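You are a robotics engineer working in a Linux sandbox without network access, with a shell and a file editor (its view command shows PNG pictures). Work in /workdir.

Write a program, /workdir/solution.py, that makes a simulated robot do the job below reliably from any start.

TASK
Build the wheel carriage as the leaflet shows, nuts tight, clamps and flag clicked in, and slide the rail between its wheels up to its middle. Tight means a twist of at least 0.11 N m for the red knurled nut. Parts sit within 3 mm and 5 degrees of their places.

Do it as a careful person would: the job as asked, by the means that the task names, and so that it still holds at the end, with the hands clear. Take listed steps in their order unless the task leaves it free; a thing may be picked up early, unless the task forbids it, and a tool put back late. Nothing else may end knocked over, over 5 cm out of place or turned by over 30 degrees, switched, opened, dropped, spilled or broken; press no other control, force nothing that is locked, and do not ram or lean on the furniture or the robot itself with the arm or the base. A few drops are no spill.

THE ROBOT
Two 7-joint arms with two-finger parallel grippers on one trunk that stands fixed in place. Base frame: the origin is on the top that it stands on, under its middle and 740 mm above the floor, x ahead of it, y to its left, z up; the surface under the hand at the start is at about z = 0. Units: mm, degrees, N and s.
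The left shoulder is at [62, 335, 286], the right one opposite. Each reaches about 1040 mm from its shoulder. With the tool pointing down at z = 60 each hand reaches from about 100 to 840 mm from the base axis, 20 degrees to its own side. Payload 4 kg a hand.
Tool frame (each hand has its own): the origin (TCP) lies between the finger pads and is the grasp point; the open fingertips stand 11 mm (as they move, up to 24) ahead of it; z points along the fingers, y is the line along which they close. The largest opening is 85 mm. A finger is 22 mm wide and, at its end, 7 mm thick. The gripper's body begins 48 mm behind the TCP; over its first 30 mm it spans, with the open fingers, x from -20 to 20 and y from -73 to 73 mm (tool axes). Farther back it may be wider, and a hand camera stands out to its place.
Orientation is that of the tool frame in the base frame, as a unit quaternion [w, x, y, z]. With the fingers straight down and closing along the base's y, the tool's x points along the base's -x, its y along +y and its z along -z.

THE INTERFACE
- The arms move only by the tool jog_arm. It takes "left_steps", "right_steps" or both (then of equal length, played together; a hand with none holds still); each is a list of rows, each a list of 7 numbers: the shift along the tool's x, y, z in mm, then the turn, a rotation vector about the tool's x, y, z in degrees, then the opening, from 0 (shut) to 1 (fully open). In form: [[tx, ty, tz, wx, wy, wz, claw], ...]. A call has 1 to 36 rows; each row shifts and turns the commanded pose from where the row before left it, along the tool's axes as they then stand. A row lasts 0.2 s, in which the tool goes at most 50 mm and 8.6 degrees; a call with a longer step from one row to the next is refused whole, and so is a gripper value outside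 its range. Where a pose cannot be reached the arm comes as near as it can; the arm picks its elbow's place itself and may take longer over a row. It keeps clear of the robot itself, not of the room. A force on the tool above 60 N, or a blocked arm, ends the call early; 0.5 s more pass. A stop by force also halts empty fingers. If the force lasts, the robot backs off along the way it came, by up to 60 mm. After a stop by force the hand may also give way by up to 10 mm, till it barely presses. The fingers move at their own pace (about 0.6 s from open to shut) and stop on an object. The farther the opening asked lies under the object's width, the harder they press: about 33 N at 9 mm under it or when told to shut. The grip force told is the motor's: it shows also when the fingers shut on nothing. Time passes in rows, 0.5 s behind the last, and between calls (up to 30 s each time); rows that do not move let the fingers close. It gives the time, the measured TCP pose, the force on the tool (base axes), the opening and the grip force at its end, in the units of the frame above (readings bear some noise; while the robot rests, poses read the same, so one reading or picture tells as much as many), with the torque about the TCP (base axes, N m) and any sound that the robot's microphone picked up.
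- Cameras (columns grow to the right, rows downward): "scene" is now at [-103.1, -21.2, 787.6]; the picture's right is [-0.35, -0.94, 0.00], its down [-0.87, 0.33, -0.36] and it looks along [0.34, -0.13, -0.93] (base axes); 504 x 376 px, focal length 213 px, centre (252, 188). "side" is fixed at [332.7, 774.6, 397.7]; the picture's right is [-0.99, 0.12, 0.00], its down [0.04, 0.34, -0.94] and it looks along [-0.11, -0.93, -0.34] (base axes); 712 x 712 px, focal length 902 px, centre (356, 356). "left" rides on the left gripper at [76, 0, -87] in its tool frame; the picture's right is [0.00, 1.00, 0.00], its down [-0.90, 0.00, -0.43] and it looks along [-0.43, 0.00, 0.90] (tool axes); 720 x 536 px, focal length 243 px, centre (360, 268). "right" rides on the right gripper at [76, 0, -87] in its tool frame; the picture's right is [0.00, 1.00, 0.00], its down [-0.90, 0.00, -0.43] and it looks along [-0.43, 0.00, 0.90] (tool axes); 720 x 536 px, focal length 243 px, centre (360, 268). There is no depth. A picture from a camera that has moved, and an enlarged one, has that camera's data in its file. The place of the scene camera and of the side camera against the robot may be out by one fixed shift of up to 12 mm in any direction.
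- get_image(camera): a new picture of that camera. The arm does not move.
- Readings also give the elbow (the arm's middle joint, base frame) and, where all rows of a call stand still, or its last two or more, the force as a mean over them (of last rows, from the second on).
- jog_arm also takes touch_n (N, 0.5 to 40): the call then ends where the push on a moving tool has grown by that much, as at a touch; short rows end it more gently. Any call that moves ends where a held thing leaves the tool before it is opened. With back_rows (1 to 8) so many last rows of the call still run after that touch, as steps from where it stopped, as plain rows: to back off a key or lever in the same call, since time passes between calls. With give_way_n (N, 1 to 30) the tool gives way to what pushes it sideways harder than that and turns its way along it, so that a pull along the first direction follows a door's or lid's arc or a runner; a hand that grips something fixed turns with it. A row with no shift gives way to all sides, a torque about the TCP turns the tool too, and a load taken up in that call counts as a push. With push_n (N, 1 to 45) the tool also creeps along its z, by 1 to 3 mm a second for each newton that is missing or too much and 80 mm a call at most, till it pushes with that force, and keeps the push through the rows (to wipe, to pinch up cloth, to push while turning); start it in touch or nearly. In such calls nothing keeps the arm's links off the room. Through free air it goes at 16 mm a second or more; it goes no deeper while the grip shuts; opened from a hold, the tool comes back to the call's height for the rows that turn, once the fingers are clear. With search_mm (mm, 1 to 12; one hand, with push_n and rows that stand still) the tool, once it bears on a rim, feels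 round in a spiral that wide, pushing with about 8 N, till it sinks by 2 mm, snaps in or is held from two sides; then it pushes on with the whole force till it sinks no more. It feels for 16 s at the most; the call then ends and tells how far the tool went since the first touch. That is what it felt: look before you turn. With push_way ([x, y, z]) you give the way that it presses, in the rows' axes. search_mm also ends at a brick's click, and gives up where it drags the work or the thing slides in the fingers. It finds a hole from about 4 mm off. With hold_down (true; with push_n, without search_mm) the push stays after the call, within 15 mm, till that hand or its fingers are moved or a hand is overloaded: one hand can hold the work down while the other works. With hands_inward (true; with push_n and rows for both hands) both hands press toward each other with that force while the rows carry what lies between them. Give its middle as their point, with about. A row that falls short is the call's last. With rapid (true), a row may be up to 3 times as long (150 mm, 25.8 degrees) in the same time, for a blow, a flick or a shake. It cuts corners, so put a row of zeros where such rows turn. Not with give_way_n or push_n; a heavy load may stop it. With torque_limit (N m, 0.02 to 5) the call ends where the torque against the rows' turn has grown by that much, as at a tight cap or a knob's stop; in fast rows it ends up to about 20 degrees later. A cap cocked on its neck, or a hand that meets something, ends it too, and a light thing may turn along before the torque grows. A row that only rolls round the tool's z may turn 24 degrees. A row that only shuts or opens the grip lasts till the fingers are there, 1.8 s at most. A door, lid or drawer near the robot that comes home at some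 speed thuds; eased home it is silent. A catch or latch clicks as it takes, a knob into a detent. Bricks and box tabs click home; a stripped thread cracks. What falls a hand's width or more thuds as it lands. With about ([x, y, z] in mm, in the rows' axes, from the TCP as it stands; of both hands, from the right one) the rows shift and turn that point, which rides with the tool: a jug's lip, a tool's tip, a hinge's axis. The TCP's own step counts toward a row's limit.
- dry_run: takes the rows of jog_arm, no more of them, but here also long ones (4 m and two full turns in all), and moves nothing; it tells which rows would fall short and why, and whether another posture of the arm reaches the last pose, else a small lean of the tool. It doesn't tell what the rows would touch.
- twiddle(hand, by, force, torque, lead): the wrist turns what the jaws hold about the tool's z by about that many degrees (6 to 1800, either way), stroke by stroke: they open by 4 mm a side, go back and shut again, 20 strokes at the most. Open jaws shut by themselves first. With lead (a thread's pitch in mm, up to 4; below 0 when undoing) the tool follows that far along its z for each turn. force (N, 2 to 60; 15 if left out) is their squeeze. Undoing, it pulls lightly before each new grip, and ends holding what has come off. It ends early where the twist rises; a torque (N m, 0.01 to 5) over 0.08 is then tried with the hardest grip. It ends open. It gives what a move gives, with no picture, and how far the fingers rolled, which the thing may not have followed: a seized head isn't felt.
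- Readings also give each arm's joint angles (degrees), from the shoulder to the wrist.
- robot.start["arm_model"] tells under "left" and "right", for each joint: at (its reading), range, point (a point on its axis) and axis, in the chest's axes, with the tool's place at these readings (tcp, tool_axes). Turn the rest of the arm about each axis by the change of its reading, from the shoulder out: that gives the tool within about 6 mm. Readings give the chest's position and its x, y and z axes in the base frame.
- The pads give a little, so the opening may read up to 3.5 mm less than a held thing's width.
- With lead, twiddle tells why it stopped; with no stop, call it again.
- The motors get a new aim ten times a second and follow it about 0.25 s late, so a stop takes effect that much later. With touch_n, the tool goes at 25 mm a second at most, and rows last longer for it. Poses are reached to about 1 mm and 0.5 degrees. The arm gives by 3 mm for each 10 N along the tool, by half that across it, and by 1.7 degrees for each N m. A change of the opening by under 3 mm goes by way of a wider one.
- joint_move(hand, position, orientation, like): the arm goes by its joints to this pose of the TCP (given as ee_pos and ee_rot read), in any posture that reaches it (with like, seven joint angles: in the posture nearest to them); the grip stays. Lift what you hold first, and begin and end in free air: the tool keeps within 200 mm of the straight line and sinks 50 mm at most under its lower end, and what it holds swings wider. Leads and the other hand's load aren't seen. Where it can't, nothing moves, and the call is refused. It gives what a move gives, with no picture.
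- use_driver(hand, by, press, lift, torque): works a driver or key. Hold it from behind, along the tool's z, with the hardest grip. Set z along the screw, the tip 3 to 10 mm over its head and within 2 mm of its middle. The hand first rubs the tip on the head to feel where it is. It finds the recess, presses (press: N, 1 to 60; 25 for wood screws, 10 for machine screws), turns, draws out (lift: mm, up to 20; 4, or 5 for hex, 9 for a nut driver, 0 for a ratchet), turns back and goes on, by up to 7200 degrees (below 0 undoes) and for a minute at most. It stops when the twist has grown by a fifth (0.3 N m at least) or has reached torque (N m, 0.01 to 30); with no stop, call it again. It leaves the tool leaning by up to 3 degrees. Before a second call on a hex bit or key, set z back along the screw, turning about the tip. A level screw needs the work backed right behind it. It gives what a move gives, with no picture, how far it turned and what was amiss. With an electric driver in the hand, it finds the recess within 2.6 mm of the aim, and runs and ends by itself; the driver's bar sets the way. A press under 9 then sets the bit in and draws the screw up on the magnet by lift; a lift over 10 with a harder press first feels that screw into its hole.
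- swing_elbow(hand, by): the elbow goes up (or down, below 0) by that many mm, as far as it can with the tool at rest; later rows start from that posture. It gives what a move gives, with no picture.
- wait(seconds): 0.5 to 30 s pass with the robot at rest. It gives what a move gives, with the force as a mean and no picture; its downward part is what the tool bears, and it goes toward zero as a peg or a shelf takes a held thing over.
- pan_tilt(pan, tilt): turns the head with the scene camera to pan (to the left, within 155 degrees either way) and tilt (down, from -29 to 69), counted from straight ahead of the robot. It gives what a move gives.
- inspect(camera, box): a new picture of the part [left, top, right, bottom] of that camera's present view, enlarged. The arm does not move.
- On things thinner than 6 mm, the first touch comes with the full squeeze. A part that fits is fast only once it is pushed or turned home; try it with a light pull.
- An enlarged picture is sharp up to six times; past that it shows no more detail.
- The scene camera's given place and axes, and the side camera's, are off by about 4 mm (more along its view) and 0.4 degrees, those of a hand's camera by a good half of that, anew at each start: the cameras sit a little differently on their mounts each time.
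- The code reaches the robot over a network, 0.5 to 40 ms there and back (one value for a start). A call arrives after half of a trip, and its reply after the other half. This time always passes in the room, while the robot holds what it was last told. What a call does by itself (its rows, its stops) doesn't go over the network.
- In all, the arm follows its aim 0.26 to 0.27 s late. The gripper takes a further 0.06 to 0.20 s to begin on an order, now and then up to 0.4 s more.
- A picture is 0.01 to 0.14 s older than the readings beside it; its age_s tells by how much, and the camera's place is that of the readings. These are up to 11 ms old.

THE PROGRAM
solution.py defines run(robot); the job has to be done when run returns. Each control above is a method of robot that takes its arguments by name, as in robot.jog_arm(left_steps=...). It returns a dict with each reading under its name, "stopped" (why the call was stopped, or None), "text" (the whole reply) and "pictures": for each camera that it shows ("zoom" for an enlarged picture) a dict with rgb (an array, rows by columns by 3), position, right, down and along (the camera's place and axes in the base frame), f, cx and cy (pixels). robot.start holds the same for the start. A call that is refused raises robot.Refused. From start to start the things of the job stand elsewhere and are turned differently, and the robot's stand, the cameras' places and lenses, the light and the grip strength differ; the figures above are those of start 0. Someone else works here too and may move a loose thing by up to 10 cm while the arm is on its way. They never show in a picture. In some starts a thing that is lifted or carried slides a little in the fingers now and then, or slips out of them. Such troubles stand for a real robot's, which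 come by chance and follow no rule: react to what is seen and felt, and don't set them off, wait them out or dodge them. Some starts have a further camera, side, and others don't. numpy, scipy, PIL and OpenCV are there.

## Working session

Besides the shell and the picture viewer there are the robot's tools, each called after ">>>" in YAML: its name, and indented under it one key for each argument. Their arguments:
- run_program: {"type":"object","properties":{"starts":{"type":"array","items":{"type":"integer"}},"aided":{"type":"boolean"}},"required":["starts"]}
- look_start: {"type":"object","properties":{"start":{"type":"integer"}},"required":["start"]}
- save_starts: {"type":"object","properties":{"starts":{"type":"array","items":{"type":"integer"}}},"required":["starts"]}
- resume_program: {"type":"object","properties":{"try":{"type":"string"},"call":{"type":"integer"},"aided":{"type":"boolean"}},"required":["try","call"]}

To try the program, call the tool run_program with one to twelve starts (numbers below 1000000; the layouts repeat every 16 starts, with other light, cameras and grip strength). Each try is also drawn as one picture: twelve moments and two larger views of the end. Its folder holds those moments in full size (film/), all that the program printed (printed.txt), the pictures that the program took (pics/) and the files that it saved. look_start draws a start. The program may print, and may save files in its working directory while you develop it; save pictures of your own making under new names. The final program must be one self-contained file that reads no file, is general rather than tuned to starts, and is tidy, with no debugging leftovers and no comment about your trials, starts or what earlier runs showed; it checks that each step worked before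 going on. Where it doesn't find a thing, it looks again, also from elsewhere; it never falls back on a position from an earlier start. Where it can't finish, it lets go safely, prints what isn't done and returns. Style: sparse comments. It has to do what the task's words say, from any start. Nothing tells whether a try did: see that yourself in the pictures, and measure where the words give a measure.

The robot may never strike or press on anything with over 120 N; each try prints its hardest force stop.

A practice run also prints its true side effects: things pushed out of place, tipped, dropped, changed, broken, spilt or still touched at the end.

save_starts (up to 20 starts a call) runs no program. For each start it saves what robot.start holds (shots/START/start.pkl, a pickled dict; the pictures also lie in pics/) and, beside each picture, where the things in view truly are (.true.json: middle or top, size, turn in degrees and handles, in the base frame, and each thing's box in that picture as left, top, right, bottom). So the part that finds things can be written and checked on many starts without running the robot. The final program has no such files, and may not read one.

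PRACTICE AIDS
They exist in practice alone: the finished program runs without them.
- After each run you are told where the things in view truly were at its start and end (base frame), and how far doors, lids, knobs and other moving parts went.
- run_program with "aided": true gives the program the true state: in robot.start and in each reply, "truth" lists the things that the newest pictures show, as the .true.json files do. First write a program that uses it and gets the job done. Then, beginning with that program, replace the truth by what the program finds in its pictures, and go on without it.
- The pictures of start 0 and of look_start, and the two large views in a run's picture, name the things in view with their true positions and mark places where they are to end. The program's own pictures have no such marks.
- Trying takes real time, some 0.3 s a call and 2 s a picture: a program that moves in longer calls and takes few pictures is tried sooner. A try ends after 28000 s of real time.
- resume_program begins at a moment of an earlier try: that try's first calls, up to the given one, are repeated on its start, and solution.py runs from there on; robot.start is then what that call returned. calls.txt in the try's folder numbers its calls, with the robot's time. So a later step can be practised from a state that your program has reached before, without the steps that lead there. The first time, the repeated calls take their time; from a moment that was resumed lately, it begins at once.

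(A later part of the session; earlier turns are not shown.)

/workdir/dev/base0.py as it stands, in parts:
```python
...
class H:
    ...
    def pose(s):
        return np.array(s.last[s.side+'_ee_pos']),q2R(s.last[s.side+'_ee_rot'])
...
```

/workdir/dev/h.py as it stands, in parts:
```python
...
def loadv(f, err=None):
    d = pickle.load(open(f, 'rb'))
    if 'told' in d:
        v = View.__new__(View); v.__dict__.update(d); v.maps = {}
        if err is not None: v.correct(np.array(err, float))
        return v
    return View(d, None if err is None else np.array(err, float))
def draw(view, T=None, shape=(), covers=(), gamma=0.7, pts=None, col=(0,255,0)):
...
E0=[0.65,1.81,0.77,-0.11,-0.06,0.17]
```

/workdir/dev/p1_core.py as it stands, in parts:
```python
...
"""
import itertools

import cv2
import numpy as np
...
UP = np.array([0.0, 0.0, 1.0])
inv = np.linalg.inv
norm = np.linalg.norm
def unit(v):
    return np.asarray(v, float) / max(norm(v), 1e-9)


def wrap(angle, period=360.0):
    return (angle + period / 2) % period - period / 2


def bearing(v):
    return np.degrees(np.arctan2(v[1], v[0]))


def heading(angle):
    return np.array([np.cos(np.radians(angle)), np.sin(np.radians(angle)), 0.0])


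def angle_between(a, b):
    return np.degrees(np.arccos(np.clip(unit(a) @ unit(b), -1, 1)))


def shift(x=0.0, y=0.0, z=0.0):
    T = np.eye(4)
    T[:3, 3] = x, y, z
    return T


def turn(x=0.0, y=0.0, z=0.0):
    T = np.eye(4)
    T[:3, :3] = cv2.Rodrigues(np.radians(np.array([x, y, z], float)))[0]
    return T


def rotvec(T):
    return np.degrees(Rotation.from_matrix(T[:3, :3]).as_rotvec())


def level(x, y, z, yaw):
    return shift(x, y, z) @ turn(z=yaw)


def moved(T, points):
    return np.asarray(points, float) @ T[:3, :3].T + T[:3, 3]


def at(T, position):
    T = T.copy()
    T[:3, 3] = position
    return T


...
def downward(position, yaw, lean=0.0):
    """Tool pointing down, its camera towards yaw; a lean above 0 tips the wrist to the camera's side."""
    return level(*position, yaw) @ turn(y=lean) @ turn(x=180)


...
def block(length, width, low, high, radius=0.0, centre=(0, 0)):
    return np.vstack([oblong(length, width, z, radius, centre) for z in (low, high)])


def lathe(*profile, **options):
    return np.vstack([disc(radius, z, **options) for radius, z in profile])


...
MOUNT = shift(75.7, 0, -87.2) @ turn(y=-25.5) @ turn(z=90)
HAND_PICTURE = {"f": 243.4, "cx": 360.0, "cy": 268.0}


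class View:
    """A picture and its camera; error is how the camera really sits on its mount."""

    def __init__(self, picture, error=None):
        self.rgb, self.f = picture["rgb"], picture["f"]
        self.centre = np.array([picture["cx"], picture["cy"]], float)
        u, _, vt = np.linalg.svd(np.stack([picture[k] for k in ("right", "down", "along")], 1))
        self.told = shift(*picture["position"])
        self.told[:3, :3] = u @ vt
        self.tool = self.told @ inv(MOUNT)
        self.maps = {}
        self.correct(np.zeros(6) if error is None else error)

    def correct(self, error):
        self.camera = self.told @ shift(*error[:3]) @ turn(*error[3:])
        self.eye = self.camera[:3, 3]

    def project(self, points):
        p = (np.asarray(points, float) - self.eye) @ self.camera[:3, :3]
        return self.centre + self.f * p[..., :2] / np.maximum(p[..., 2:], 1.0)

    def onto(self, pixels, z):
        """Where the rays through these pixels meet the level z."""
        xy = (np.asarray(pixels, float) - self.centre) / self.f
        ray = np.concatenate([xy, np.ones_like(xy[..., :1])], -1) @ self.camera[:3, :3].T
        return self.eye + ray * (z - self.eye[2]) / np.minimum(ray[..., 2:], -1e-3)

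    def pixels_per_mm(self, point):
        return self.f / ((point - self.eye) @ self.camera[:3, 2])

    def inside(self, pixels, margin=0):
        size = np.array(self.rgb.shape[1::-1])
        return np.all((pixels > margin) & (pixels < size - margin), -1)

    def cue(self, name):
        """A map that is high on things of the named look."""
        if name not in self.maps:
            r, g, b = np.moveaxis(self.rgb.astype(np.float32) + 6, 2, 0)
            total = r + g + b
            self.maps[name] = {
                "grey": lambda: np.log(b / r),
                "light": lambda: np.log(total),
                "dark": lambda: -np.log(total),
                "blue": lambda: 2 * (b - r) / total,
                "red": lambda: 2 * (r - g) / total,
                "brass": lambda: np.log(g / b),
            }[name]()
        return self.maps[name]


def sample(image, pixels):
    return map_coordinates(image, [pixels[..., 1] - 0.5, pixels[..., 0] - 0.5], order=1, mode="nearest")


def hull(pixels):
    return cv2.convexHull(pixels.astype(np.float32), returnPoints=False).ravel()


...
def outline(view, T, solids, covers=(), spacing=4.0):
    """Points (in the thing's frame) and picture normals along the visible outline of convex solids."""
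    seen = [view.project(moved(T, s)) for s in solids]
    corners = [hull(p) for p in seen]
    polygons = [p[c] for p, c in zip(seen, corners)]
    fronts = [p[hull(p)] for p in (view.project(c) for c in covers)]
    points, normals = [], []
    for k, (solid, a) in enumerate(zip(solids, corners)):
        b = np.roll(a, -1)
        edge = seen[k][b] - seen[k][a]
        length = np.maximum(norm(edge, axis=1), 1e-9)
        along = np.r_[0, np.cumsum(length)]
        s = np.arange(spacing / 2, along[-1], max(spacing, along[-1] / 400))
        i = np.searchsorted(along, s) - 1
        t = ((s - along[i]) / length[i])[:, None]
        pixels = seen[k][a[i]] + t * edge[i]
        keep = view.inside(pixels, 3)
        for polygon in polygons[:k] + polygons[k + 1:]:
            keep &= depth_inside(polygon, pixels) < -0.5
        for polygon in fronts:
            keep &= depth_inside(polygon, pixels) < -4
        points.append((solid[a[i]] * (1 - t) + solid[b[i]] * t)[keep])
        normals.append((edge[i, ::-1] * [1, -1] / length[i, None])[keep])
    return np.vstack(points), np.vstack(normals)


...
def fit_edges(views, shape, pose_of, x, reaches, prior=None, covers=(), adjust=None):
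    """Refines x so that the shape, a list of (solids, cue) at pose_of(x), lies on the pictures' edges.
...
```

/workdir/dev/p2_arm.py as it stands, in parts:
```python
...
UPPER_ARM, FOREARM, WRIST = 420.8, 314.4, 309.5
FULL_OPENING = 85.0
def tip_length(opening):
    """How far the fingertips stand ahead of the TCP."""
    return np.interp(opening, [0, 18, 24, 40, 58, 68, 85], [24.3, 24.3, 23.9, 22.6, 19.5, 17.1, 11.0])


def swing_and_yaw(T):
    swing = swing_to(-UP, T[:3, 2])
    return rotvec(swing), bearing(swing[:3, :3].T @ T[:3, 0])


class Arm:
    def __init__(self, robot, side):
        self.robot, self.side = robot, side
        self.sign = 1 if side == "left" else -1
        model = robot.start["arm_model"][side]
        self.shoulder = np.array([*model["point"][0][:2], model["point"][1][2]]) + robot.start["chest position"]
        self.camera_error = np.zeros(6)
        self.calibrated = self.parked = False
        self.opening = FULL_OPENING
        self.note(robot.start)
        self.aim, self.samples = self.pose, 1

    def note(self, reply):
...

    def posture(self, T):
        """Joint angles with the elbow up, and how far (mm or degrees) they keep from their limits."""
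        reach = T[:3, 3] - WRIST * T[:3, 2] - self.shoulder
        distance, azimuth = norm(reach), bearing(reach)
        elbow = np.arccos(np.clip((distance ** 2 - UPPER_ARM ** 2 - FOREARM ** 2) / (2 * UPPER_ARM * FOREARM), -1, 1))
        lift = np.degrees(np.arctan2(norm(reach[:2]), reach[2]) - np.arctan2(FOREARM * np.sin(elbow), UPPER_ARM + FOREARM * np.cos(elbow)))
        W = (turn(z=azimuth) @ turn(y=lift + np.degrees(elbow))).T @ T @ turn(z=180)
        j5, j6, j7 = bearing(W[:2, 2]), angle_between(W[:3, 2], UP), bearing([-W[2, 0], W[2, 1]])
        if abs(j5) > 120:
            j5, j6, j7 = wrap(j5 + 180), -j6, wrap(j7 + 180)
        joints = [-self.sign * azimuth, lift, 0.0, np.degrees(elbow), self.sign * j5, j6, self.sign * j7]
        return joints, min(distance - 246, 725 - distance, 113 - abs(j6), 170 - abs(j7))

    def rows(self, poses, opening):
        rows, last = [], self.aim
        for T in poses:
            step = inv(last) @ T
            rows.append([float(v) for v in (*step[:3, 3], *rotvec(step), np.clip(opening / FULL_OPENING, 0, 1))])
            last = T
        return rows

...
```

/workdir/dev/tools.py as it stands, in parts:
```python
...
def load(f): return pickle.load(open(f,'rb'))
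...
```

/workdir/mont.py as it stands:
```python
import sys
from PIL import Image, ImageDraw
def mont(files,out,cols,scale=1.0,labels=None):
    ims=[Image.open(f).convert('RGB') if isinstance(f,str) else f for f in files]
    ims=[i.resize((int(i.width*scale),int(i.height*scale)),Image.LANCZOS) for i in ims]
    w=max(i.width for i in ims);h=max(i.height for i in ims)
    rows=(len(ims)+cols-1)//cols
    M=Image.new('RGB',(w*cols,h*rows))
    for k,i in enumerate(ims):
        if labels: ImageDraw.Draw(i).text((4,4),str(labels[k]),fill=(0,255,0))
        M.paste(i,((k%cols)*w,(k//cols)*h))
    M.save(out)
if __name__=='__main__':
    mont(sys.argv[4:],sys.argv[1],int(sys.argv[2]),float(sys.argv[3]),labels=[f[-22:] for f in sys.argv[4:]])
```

```bash
cd /workdir
cat dev/fit0.py | head -70; cat > /tmp/t.py <<'EOF'
exec(open('/workdir/dev/h.py').read())
import time
V=[loadv(f'runs/008_start0/jig{k:02d}.pkl') for k in range(15)]
for k,v in enumerate(V): print(k, v.tool[:3,3], round(bearing(v.tool[:3,0])), round(angle_between(v.tool[:3,2],-UP)), round(v.f), moved(inv(v.tool),[244.7,9.8,16]))
BOLTS=[(0,-20.9),(22,20.9),(-22,20.9)]
shape=[([block(123.4,99.3,1.8,5.2,4)],'grey'),([lathe((2.45,20),(2.45,63),(1.55,64),centre=b,corners=12) for b in BOLTS],'light')]
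def cal(views):
    def adj(x):
        for v in views: v.correct(x[3:])
    t=time.time()
    x,s=fit_edges(views,shape,lambda x:level(x[0],x[1],0,x[2]),[246,8,-89,0,0,0,0,0,0],[5,2.5,1,.5],prior=lambda x:np.r_[x[3:6]/2.5,x[6:]/0.3]*0.5,adjust=adj)
    return x,s,time.time()-t
def eff(e,p,z):
    C=MOUNT@shift(*e[:3])@turn(*e[3:]); C0=MOUNT@shift(*E0[:3])@turn(*E0[3:])
    d=C[:3,:3]@moved(inv(C0),p); return (C[:3,3]+d*(p[2]-C[2,3])/d[2]-p)[:2]
for idx in [range(15),(0,3,6),(1,4,7,10),(0,5,9,13),(2,6,12),(0,1,2)]:
    x,s,t=cal([V[i] for i in idx]); print(list(idx),x,round(s,2),round(t,1),eff(x[3:],np.array([0,0,22.]),0),eff(x[3:],np.array([0,0,80.]),0))
x,s,t=cal(V)
mont([draw(V[i],level(x[0],x[1],0,x[2]),shape) for i in (0,4,8,12)],'v/a.png',2)
EOF
python3 /tmp/t.py
```

```text
import sys;sys.path+=['dev','.']
from tools import *
from scipy.spatial.transform import Rotation as Rot
from scipy.optimize import least_squares
from scipy.ndimage import map_coordinates,gaussian_filter1d
def ring(r,z,n=48,c=(0,0)):
    a=np.arange(n)*2*np.pi/n
    return np.stack([c[0]+r*np.cos(a),c[1]+r*np.sin(a),np.full(n,float(z))],1)
def rrect(l,w,r,z,c=(0,0)):
    out=[]
    for k,(sx,sy) in enumerate([(1,1),(-1,1),(-1,-1),(1,-1)]):
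        for a in np.radians(k*90+np.linspace(0,90,5 if r else 1)):
            out.append([c[0]+sx*(l/2-r)+r*np.cos(a),c[1]+sy*(w/2-r)+r*np.sin(a),z])
    return np.array(out)
def outline(pic,V,step=6):
    uv=proj(pic,V);h=cv2.convexHull(uv.astype(np.float32),returnPoints=False).ravel()
    a,b=h,np.roll(h,-1);L=np.linalg.norm(uv[b]-uv[a],axis=1);cum=np.r_[0,np.cumsum(L)]
    s=np.arange(step/2,cum[-1],step);k=np.searchsorted(cum,s)-1;t=(s-cum[k])/L[k]
    d=(uv[b]-uv[a])[k]/L[k,None];n=np.stack([d[:,1],-d[:,0]],1)
    p=uv[a[k]]*(1-t[:,None])+uv[b[k]]*t[:,None]
    if np.mean(np.sum(n*(p-uv.mean(0)),1))<0:n=-n
    return a[k],b[k],t,n,uv[h]
def hits(F,p,n,reach,signed=True):
    s=np.arange(-reach-2,reach+2.01,.5);tn=np.stack([-n[:,1],n[:,0]],1)
    prof=0
    for o in(-2,-1,0,1,2):
        q=p[:,None]+s[None,:,None]*n[:,None]+o*tn[:,None]-.5
        prof=prof+map_coordinates(F,[q[...,1],q[...,0]],order=1,mode='nearest')/5
    g=-gaussian_filter1d(prof,1.6,axis=1,order=1)*2
    if not signed:g=abs(g)
    w=g*np.exp(-.5*(s/reach)**2);k=np.argmax(w[:,4:-4],1)+4;i=np.arange(len(p))
    y0,y1,y2=g[i,k-1],g[i,k],g[i,k+1];d=np.clip(.5*(y0-y2)/np.minimum(y0-2*y1+y2,-1e-9),-1,1)
    ok=(p[:,0]>3)&(p[:,1]>3)&(p[:,0]<F.shape[1]-3)&(p[:,1]<F.shape[0]-3)
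    return p+n*(s[k]+d*.5)[:,None],y1*ok
def fix(pic,e):
    M=np.stack([pic['right'],pic['down'],pic['along']],1);u,_,vt=np.linalg.svd(M);M=u@vt
    M2=M@Rot.from_rotvec(np.radians(e[3:6])).as_matrix()
    return dict(pic,position=pic['position']+M@e[:3],right=M2[:,0],down=M2[:,1],along=M2[:,2],f=pic['f']*(1+(e[6] if len(e)>6 else 0)))
def feats(pic):
    x=pic['rgb'].astype(np.float32)+6;l=np.log(x)
    return dict(grey=l[...,2]-l[...,0],lum=np.log(x.sum(2)),dark=-np.log(x.sum(2)),blue=(x[...,2]-x[...,0])/x.sum(2),red=(x[...,0]-x[...,1])/x.sum(2))
def ba(pics,model,x0,free,e0,efree,reaches,show=None,step=6):
    """model(x)-> list of (verts, feature, signed, occluder idx list)"""
    x=np.array(x0,float);e=np.array(e0,float);Fs=[feats(p) for p in pics]
    for reach in reaches:
        data=[];M=model(x)
        for i,p in enumerate(pics):
            pc=fix(p,e);O=[outline(pc,m[0],step) for m in M]
            for j,(V,f,sg,occ) in enumerate(M):
                if f is None: continue
                a,b,t,n,_=O[j];q=proj(pc,V[a])*(1-t[:,None])+proj(pc,V[b])*t[:,None]
                keep=np.ones(len(q),bool)
                for o in occ: keep&=np.array([cv2.pointPolygonTest(O[o][4].astype(np.float32),tuple(map(float,z)),True)<-3 for z in q])
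                h,g=hits(Fs[i][f],q,n,reach,sg);keep&=g>.02
                data.append((i,j,a[keep],b[keep],t[keep],n[keep],h[keep]))
        def res(v):
            xx=x.copy();xx[free]=v[:len(free)];ee=e.copy();ee[efree]=v[len(free):];M=model(xx);pcs=[fix(p,ee) for p in pics];out=[]
            for i,j,a,b,t,n,h in data:
                uv=proj(pcs[i],M[j][0]);out.append(np.sum((uv[a]*(1-t[:,None])+uv[b]*t[:,None]-h)*n,1))
            return out
        r=least_squares(lambda v:np.concatenate(res(v)),np.r_[x[free],e[efree]],loss='cauchy',f_scale=max(.6,reach/6),max_nfev=15,x_scale='jac')
        x[free]=r.x[:len(free)];e[efree]=r.x[len(free):]
        print(reach,'med',np.median(abs(r.fun)).round(2),'n',len(r.fun))
    if show is not None:
        ims=[];M=model(x)
        for i,p in enumerate(pics):
            im=(255*(p['rgb']/255.)**.65).astype(np.uint8);pc=fix(p,e)
            for m in M: cv2.polylines(im,[np.round((outline(pc,m[0])[4]-.5)*16).astype(np.int32)],True,(0,255,0),1,cv2.LINE_AA,4)
            ims.append(Image.fromarray(im))
        show.extend(ims)
0 [318.02   4.33 128.57] -180 0 730 [ 72.82   5.6  112.89]
1 [260.61   7.89 118.6 ] 180 0 729 [ 16.06   2.08 102.58]
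2 [277.69 -27.25 114.73] 135 0 730 [49.43  3.25 98.76]
3 [242.43 -70.93 127.09] 90 0 730 [ 80.12   2.51 111.53]
4 [242.92  10.11 129.89] 90 0 729 [ -0.33   1.57 113.89]
5 [209.85 -27.81 116.32] 45 0 729 [ 51.39  -2.11 100.24]
6 [166.69   5.21 127.71] 0 0 729 [ 78.05  -4.3  111.69]
7 [236.48   6.71 132.52] 0 0 730 [  8.26  -3.22 116.51]
8 [212.34  42.82 117.9 ] -50 0 729 [ 46.21  -3.92 101.83]
9 [242.25  47.24 154.81] -90 0 729 [ 37.82  -1.83 138.72]
10 [172.08   5.5  104.75] 0 20 729 [ 38.12  -4.31 108.16]
11 [255.32  17.51 143.69] 45 25 729 [ 41.89  -1.38 121.32]
12 [241.74  65.96 149.97] 90 30 730 [ 18.25   3.32 144.11]
13 [302.49 -52.6  163.71] 135 20 729 [ 30.29   3.77 167.69]
14 [234.02   6.71 144.07] 180 20 730 [ 33.69   2.65 124.04]
[0, 1, 2, 3, 4, 5, 6, 7, 8, 9, 10, 11, 12, 13, 14] [244.72   9.78 -90.17   0.7    1.94   0.82  -0.08  -0.07   0.15] 0.86 0.9 [-0.06  0.04] [-0.03  0.02]
[0, 3, 6] [244.77   9.66 -89.97   0.86   1.7    0.83  -0.14   0.    -0.06] 0.94 0.2 [0.07 0.43] [0.02 0.39]
[1, 4, 7, 10] [244.66   9.91 -90.43   1.01   2.21   0.9   -0.01  -0.19   0.38] 0.87 0.2 [-0.17 -0.01] [-0.09 -0.04]
[0, 5, 9, 13] [244.76   9.68 -90.29   0.46   1.8    0.76  -0.11  -0.04   0.26] 0.92 0.2 [ 0.02 -0.18] [ 0.02 -0.13]
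[2, 6, 12] [244.69   9.75 -90.08   0.89   1.89   1.03  -0.09  -0.1    0.04] 0.9 0.2 [-0.01  0.19] [-0.04  0.1 ]
[0, 1, 2] [244.85   9.97 -90.47   0.94   1.67   0.76  -0.17  -0.16   0.41] 0.91 0.2 [ 0.01 -0.02] [-0.05 -0.01]
```

View /workdir/v/a.png

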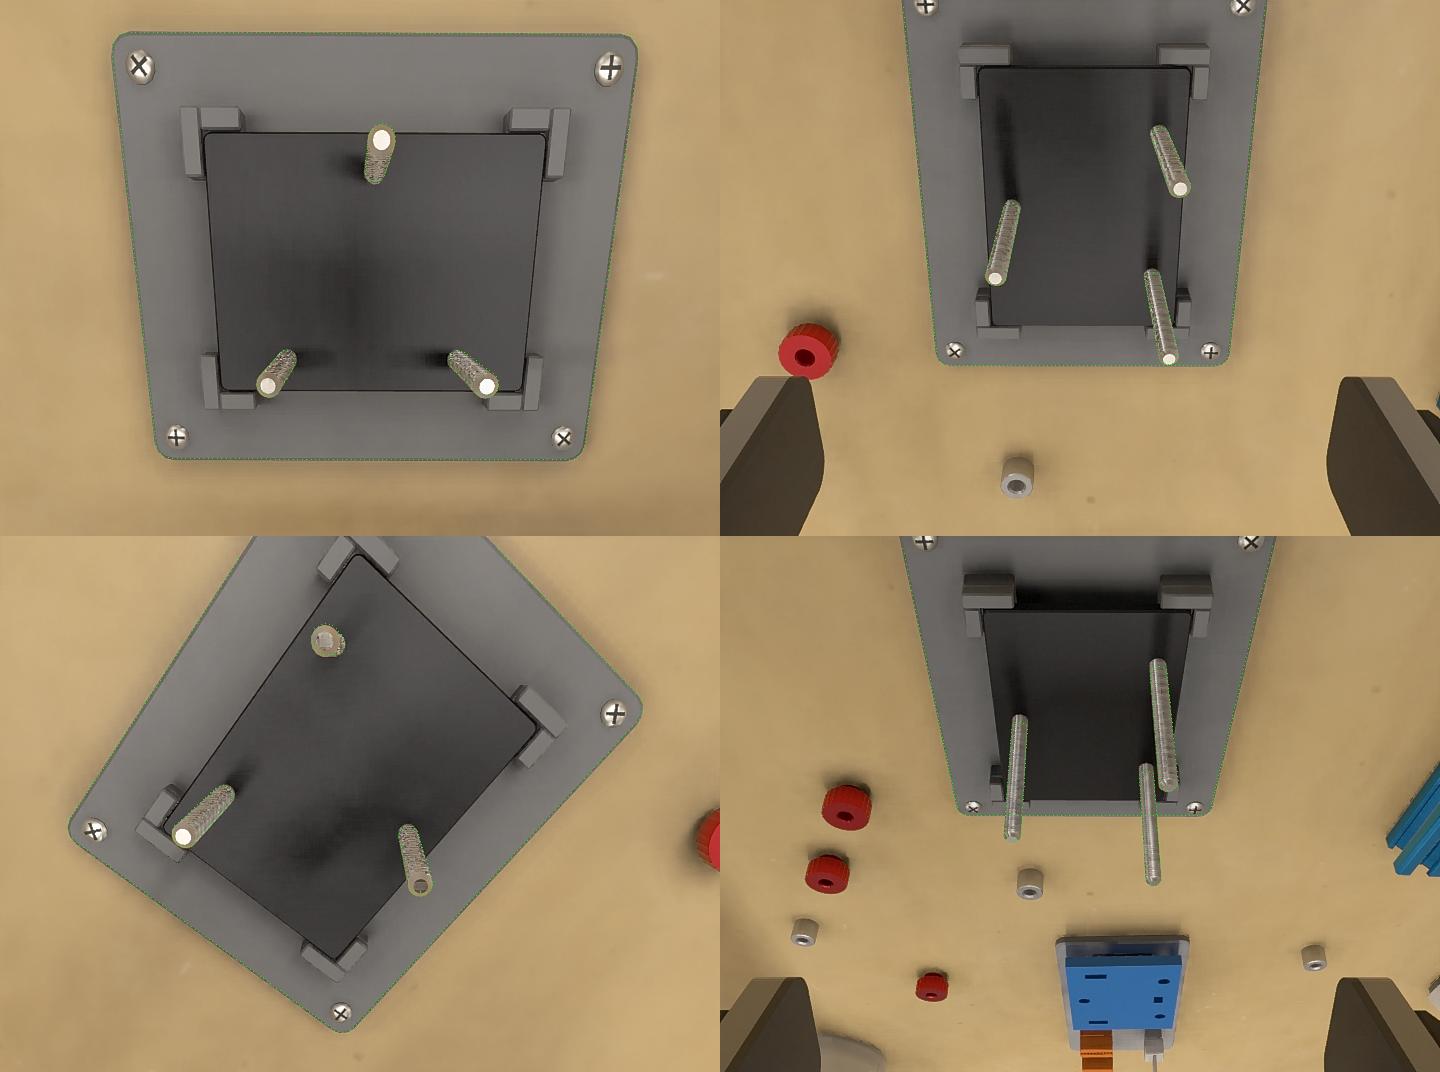

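```bash
cd /workdir; cut -c1-520 runs/006_start0/printed.txt | head -12; cut -c1-600 runs/005_start0/o.txt | grep -i -m6 "dry\|short\|posture"; grep -n "dry_run" runs/00[5-7]_start0/solution.py
```

```text
go 10 err [-1.6  0.3 -1.8] [-0.11 -0.11  0.  ] None t 4.1 pics [] 1.82
time_s: 8.1
left_ee_pos: [348.4, 450.3, 348.1]
left_ee_rot: [0.0, 0.0, 1.0, 0.0]
left_ft_force: [0.5, 0.9, -0.1]
left_torque: [0.03, 0.01, 0.0]
left_grip_width: 85.4
left_grasp_force: 0.0
left_joint angles: [-94.2, 22.2, -96.6, 97.1, 22.1, 85.9, 175.4]
left_elbow: [37.8, 482.3, 677.9]
right_ee_pos: [319.8, -19.4, 149.6]
right_ee_rot: [0.0, -0.001, 1.0, -0.001]
runs/005_start0/solution.py:59:    print(robot.dry_run(right_steps=[[260,0,0,0,0,0,1],[0,0,100,0,0,0,1]]))
runs/006_start0/solution.py:59:    print(robot.dry_run(right_steps=[[260,0,0,0,0,0,1],[0,0,100,0,0,0,1]])['text'])
```

```bash
cd /workdir; grep -v "^left_\|^right_\|^chest\|^head\|^time_s\|^\[" runs/006_start0/printed.txt | cut -c1-700 | tail -12; tail -2 runs/005_start0/printed.txt | cut -c1-900
```

```text
go 10 err [-1.6  0.3 -1.8] [-0.11 -0.11  0.  ] None t 4.1 pics [] 1.82
with still rows
slow rows
right hand would fall short: row 1, 2 (row 1: the arm would meet the robot's body; short by 18.0 mm and 0.0 degrees; no clear posture reaches the last pose from here; it does with the tool turned by [15.0, 0.0, 0.0] degrees about the base axes)
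[-1, 0, 0] [ 10.8 -31.7  25.7] [ 0.92 -0.23 -0.46] [174.8, -56.1, 92.4, 114.2, 59.6, 74.1, 75.3] 82.6
{'stopped': None, 'text': 'right hand would fall short: row 1, 2 (row 1: joint 1 at its end (1 is at the shoulder); short by 248.0 mm and 0.0 degrees; another posture of the arm reaches the last pose)', 'right hand would fall short': 'row 1, 2 (row 1: joint 1 at its end (1 is at the shoulder); short by 248.0 mm and 0.0 degrees; another posture of the arm reaches the last pose)', 'pictures': {}}
```

```bash
cd /workdir; python3 - <<'EOF'
import re
s=open('dev/p1_core.py').read()
s=s.replace('''import itertools

import cv2''','''import functools
import itertools

import cv2''')
a=s.index('class View:'); b=s.index('def sample(image')
s=s[:a]+'''class View:
    """A picture and its camera; error is how the camera really sits on its mount."""

    def __init__(self, picture, error=None):
        self.rgb, self.f = picture["rgb"], picture["f"]
        self.centre = np.array([picture["cx"], picture["cy"]], float)
        u, _, vt = np.linalg.svd(np.stack([picture[k] for k in ("right", "down", "along")], 1))
        self.told = shift(*picture["position"])
        self.told[:3, :3] = u @ vt
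        self.tool = self.told @ inv(MOUNT)
        self.covers, self.maps, self.bench = [], {}, None
        self.correct(np.zeros(6) if error is None else error)

    def correct(self, error):
        self.camera = self.told @ shift(*error[:3]) @ turn(*error[3:])
        self.eye = self.camera[:3, 3]

    def project(self, points):
        p = (np.asarray(points, float) - self.eye) @ self.camera[:3, :3]
        return self.centre + self.f * p[..., :2] / np.maximum(p[..., 2:], 1.0)

    def onto(self, pixels, z):
        """Where the rays through these pixels meet the level z."""
        xy = (np.asarray(pixels, float) - self.centre) / self.f
        ray = np.concatenate([xy, np.ones_like(xy[..., :1])], -1) @ self.camera[:3, :3].T
        return self.eye + ray * (z - self.eye[2]) / np.minimum(ray[..., 2:], -1e-3)

    def pixels_per_mm(self, point):
        return self.f / max((point - self.eye) @ self.camera[:3, 2], 1.0)

    def inside(self, pixels, margin=0):
        size = np.array(self.rgb.shape[1::-1])
        return np.all((pixels > margin) & (pixels < size - margin), -1)

    def cue(self, name):
        """A map that is high on things of the named look."""
        if name not in self.maps:
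            r, g, b = np.moveaxis(self.rgb.astype(np.float32) + 6, 2, 0)
            total = r + g + b
            self.maps[name] = {
                "grey": lambda: np.log(b / r),
                "light": lambda: np.log(total),
                "dark": lambda: -np.log(total),
                "blue": lambda: 2 * (b - r) / total,
                "red": lambda: 2 * (r - g) / total,
                "brass": lambda: np.log(g / b),
            }[name]()
        return self.maps[name]

    def flat(self, frame, half, step):
        """Redness, yellowness and lightness on a grid in a frame's level, and where the picture shows it."""
        u, v = np.meshgrid(*(np.arange(-round(h / step), round(h / step) + 1) * step for h in half))
        pixels = self.project(moved(frame, np.stack([u, v, 0 * u], -1))).astype(np.float32)
        rgb = cv2.GaussianBlur(self.rgb, (0, 0), max(0.4 * step * self.pixels_per_mm(frame[:3, 3]), 0.5))
        free = np.ones(rgb.shape[:2], np.uint8)
        for cover in self.covers:
            p = self.project(cover)
            cv2.fillConvexPoly(free, np.int32(np.clip(p[hull(p)], -2e4, 2e4)), 0)
        shown = cv2.remap(cv2.erode(free, np.ones((7, 7))), pixels - 0.5, None, cv2.INTER_NEAREST) > 0
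        return tints(cv2.remap(rgb, pixels - 0.5, None, cv2.INTER_LINEAR)), shown


def tints(rgb):
    r, g, b = np.moveaxis(np.log(rgb.astype(np.float32) + 6), -1, 0)
    return np.stack([r - g, g - b, (r + g + b) / 3], -1)


def bench_tint(tint):
    """The tint of the bare bench among these."""
    tint = tint.reshape(-1, 3)
    wood = (abs(tint[:, 0] - 0.25) < 0.25) & (abs(tint[:, 1] - 0.62) < 0.3) & (tint[:, 2] > 3.8)
    return np.median(tint[wood] if wood.any() else tint, 0)


'''+s[b:]
s=s.replace("fronts = [p[hull(p)] for p in (view.project(c) for c in covers)]","fronts = [p[hull(p)] for p in (view.project(c) for c in [*covers, *view.covers])]")
open('dev/p1_core.py','w').write(s)

s=open('dev/p2_arm.py').read()
a=s.index('def swing_and_yaw')
s=s[:a]+'''def hand_boxes(opening):
    """One half of the hand: x, y and z ranges in the tool frame, and the berth that each box is given."""
    w, t = opening / 2, tip_length(opening)
    return [((-11, 11), (w, w + 7), (t - 38, t), 0),
            ((-8, 8), (w + 7, w + 13), (t - 38, t - 6), 0),
            ((-14, 14), (w, w + 24), (t - 49, t - 38), 2),
            ((-19, 19), (max(w - 10, 0), min(w + 36, 70)), (-48, t - 49), 2),
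            ((-20, 20), (0, min(w + 46, 72)), (-90, -48), 3),
            ((-36, 36), (0, 36), (-140, -90), 4),
            ((-53, -28), (0, 18), (-120, -80), 4),
            ((38, 102), (0, 16), (-125, -83), 4),
            ((0, 92), (0, 42), (-205, -155), 6),
            ((-40, 40), (0, 40), (-350, -140), 10)]


@functools.lru_cache(None)
def hand_shape(opening):
    """Points on the hand's surface in the tool frame, with their berths as a fourth column."""
    points = []
    for *ranges, berth in hand_boxes(opening):
        grid = np.array(list(itertools.product(*(np.linspace(a, b, int((b - a) / (5 + 4 * berth)) + 2) for a, b in ranges))))
        outer = np.isclose(grid[:, :, None], ranges).any((1, 2)) & (grid[:, 1] > 0)
        points.append(np.c_[grid[outer], np.full(outer.sum(), berth)])
    half = np.vstack(points)
    return np.vstack([half, half * [1, -1, 1, 1]])


'''+s[a:]
s=s.replace('''        self.calibrated = self.parked = False
        self.opening = FULL_OPENING
        self.note(robot.start)
        self.aim, self.samples = self.pose, 1
''','''        self.bench = None
        self.parked = False
        self.opening = FULL_OPENING
        self.note(robot.start)
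        self.lose_aim()
''')
s=s.replace('''    def posture(self, T):
        """Joint angles with the elbow up, and how far (mm or degrees) they keep from their limits."""
        reach = T[:3, 3] - WRIST * T[:3, 2] - self.shoulder
''','''    def lose_aim(self):
        """The commanded pose is known only from the readings; doubt is its variance in x, y, z and turn."""
        self.aim, self.doubt = self.pose, np.full(4, 4.0)

    def reach(self, T):
        return T[:3, 3] - WRIST * T[:3, 2] - self.shoulder

    def posture(self, T):
        """Joint angles with the elbow up, and how far (mm or degrees) they keep from their limits."""
        reach = self.reach(T)
''')
s=s.replace("170 - abs(j7))","165 - abs(j7))")
a=s.index('    def rows(self')
s=s[:a]+'''    def within_reach(self, T):
        """The pose, shifted on its level till the wrist is neither too near the shoulder nor too far."""
        reach = self.reach(T)
        near, far = (np.sqrt(max(d ** 2 - reach[2] ** 2, 0)) for d in (250, 722))
        radius = norm(reach[:2])
        return shift(*heading(bearing(reach)) * (np.clip(radius, max(near, 150), max(far, 150)) - radius)) @ T

    def rows(self, poses):
        rows, last = [], self.aim
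        for T in poses:
            step = inv(last) @ T
            rows.append([float(v) for v in (*step[:3, 3], *rotvec(step), np.clip(self.opening / FULL_OPENING, 0, 1))])
            last = T
        return {self.side + "_steps": rows}

    def can_follow(self, poses):
        some = poses[::-(len(poses) // 36 + 1)][::-1]
        return "would fall short" not in self.robot.dry_run(**self.rows(some))["text"]

    def follow(self, poses, still=0, **options):
        """Plays one row a pose, then some still rows. Gives the reason of a stop, or None."""
        poses = list(poses) or [self.aim]
        poses += [poses[-1]] * still
        for k in range(0, len(poses), 36):
            part, start = poses[k:k + 36], self.aim
            self.note(self.robot.jog_arm(**self.rows(part), **options))
            stopped = self.reply["stopped"] or ("out of reach" if "out of reach" in self.reply["text"] else None)
            self.aim = part[-1]
            if stopped and "row's line" in stopped:
                way = unit(part[-1][:3, 3] - start[:3, 3])
                self.aim = at(self.aim, start[:3, 3] + way * (way @ (self.pose[:3, 3] - start[:3, 3])))
                self.doubt[:3] += way ** 2
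            elif stopped or set(options) - {"touch_n"}:
                self.lose_aim()
            if stopped:
                return stopped
        return None

    def steps(self, start, goal, pace=40.0, turning=7.5):
        rotation = rotvec(inv(start) @ goal)
        way = goal[:3, 3] - start[:3, 3]
        n = int(np.ceil(max(norm(way) / pace, norm(rotation) / turning, 1)))
        return [at(start @ turn(*rotation * k / n), start[:3, 3] + way * k / n) for k in range(1, n + 1)]

    def line(self, goal, pace=30.0, still=0, **options):
        return self.follow(self.steps(self.aim, goal, pace), still, **options)

    def settle(self):
        """At rest in free air: lets the reading correct what is believed of the commanded pose."""
        off = np.r_[self.pose[:3, 3] - self.aim[:3, 3], 0]
        twist = rotvec(inv(self.aim) @ self.pose)
        off[3] = 2 * norm(twist)
        self.doubt += 0.01 + 0.5 * (abs(off) > 2)
        gain = self.doubt / (self.doubt + 0.3)
        self.doubt *= 1 - gain
        self.aim = at(self.aim @ turn(*twist * gain[3]), self.aim[:3, 3] + (off * gain)[:3])

    def grip(self, opening, still=1):
        self.opening = opening
        self.follow([self.aim], still)
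        return self.width

    def jump(self, T):
        """Goes by the joints to a pose, with the elbow up."""
        x, y, z, w = Rotation.from_matrix(T[:3, :3]).as_quat()
        try:
            self.note(self.robot.joint_move(hand=self.side, position=T[:3, 3].tolist(), orientation=[w, x, y, z],
                                            like=[float(j) for j in self.posture(T)[0]]))
        except self.robot.Refused:
            return False
        self.lose_aim()
        if not self.reply["stopped"]:
            self.aim, self.doubt = T, np.full(4, 0.2)
        return not self.reply["stopped"]

    def sweep(self, start, goal, pace=36.0):
        """Poses from start to goal that keep the wrist within reach and the last joint off its stop."""
        (swing_a, yaw_a), (swing_b, yaw_b) = swing_and_yaw(start), swing_and_yaw(goal)
        azimuth_a, azimuth_b = bearing(self.reach(start)), bearing(self.reach(goal))
        turning = wrap(yaw_b - azimuth_b) - wrap(yaw_a - azimuth_a) + wrap(azimuth_b - azimuth_a)
        way = goal[:3, 3] - start[:3, 3]
        n = int(np.ceil(max(norm(way) / pace, (abs(turning) + norm(swing_b - swing_a)) / 7.5, 1)))
        poses = [start]
        for t in np.arange(1, n + 1) / n:
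            T = turn(*(swing_a + (swing_b - swing_a) * t)) @ downward([0, 0, 0], yaw_a + turning * t)
            T = at(T, start[:3, 3] + way * t)
            poses += self.steps(poses[-1], self.within_reach(T) if t < 1 else T, 48, 8.4)
        return poses[1:]

    def picture(self, box=None):
        if box is None:
            view = View(self.robot.get_image(camera=self.side)["pictures"][self.side], self.camera_error)
        else:
            view = View(self.robot.inspect(camera=self.side, box=[int(v) for v in box])["pictures"]["zoom"], self.camera_error)
        for *ranges, _ in hand_boxes(max(self.width, 0))[:5]:
            view.covers += [moved(view.tool, np.array(list(itertools.product(*ranges))) * [1, s, 1]) for s in (1, -1)]
        view.bench = self.bench
        return view

    def look(self, point, span):
        """A picture that is enlarged round a point till it is about span mm high."""
        p = moved(inv(self.pose @ MOUNT @ shift(*self.camera_error[:3])), point)
        scale = HAND_FOCUS / p[2]
        size = HAND_PICTURE / np.clip(HAND_PICTURE[1] / (span * scale), 1.2, 6)
        corner = np.clip(HAND_PICTURE / 2 + p[:2] * scale - size / 2, 0, HAND_PICTURE - size)
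        return self.picture([*corner, *(corner + size)])
'''
open('dev/p2_arm.py','w').write(s)
s=open('dev/p1_core.py').read()
s=s.replace('''HAND_PICTURE = {"f": 243.4, "cx": 360.0, "cy": 268.0}''','''HAND_PICTURE, HAND_FOCUS = np.array([720, 536]), 243.4''')
open('dev/p1_core.py','w').write(s)
EOF
python3 - <<'EOF'
exec(open('/workdir/dev/h.py').read())
print(hand_shape(20).shape)
for n in range(16):
    st=pickle.load(open(f'shots/{n}/start.pkl','rb'))
    o=[]
    for c in ('scene','left','right'):
        p=st['pictures'][c]; o.append((round(p['f'],1),p['cx'],p['cy'],p['rgb'].shape[:2],bench_tint(tints(p['rgb'][::4,::4]))))
    print(n,*[f"{a} {e}" for a,b,c,d,e in o], set((b,c,d) for a,b,c,d,e in o[1:]), st['left_joint angles'][:3], st['right_joint angles'][:3])
EOF
```

```text
(924, 4)
0 213.4 [0.21 0.44 4.73] 243.4 [0.19 0.46 4.81] 243.4 [0.22 0.48 4.82] {(360.0, 268.0, (536, 720))} [18.1, 23.4, -21.9] [113.8, -40.2, 76.3]
1 233.0 [0.23 0.46 4.73] 243.4 [0.25 0.47 4.85] 243.4 [0.26 0.47 4.81] {(360.0, 268.0, (536, 720))} [34.4, 24.9, 68.4] [6.1, 24.2, -33.4]
2 235.5 [0.22 0.48 4.68] 243.4 [0.24 0.49 4.82] 243.4 [0.2  0.48 4.8 ] {(360.0, 268.0, (536, 720))} [11.2, 35.7, -28.9] [-51.2, 43.9, -92.9]
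3 190.3 [0.24 0.44 4.6 ] 243.4 [0.23 0.49 5.03] 243.4 [0.23 0.49 5.01] {(360.0, 268.0, (536, 720))} [40.9, 25.1, -11.8] [22.9, 13.4, 55.1]
4 193.0 [0.2  0.42 4.77] 243.4 [0.29 0.48 5.12] 243.4 [0.21 0.42 5.19] {(360.0, 268.0, (536, 720))} [47.9, 37.9, 2.5] [-22.8, 25.4, 20.2]
5 226.0 [0.23 0.48 4.79] 243.4 [0.23 0.51 4.89] 243.4 [0.22 0.48 4.94] {(360.0, 268.0, (536, 720))} [24.8, 39.2, -17.9] [118.1, -41.6, 77.4]
6 210.3 [0.23 0.41 4.74] 243.4 [0.17 0.39 4.84] 243.4 [0.22 0.43 4.71] {(360.0, 268.0, (536, 720))} [49.8, 24.3, 3.6] [0.0, 29.7, 41.0]
7 230.5 [0.26 0.46 4.74] 243.4 [0.23 0.47 4.96] 243.4 [0.24 0.47 4.8 ] {(360.0, 268.0, (536, 720))} [52.6, 27.5, 0.3] [-13.4, 7.2, 25.2]
8 204.7 [0.2  0.43 4.76] 243.4 [0.18 0.41 5.  ] 243.4 [0.19 0.44 4.86] {(360.0, 268.0, (536, 720))} [-39.3, 31.1, -91.4] [2.4, 22.1, -38.3]
9 190.8 [0.18 0.42 4.92] 243.4 [0.19 0.43 4.89] 243.4 [0.2  0.45 4.79] {(360.0, 268.0, (536, 720))} [42.3, 45.9, 11.5] [-33.5, 21.5, 10.5]
10 194.4 [0.29 0.46 4.73] 243.4 [0.21 0.48 4.89] 243.4 [0.24 0.43 4.89] {(360.0, 268.0, (536, 720))} [40.9, 48.1, 2.9] [-30.9, 19.5, 12.9]
11 233.8 [0.23 0.45 4.85] 243.4 [0.22 0.46 4.99] 243.4 [0.2  0.46 4.93] {(360.0, 268.0, (536, 720))} [7.3, 20.8, -28.2] [-8.2, 20.8, -43.7]
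12 195.0 [0.26 0.45 4.71] 243.4 [0.23 0.47 4.96] 243.4 [0.2  0.45 5.15] {(360.0, 268.0, (536, 720))} [40.7, 48.8, 0.6] [-18.6, 20.5, 23.2]
13 200.1 [0.2  0.46 4.87] 243.4 [0.16 0.49 4.81] 243.4 [0.2  0.48 4.92] {(360.0, 268.0, (536, 720))} [-3.7, 12.8, -30.6] [-27.2, 31.7, -67.5]
14 198.7 [0.22 0.46 4.6 ] 243.4 [0.22 0.46 4.74] 243.4 [0.22 0.46 4.82] {(360.0, 268.0, (536, 720))} [42.5, 21.5, -4.6] [-13.8, 25.5, 27.4]
15 208.3 [0.21 0.44 4.81] 243.4 [0.19 0.44 4.87] 243.4 [0.21 0.47 4.77] {(360.0, 268.0, (536, 720))} [113.7, -39.3, 75.0] [44.9, 21.5, -0.6]
```

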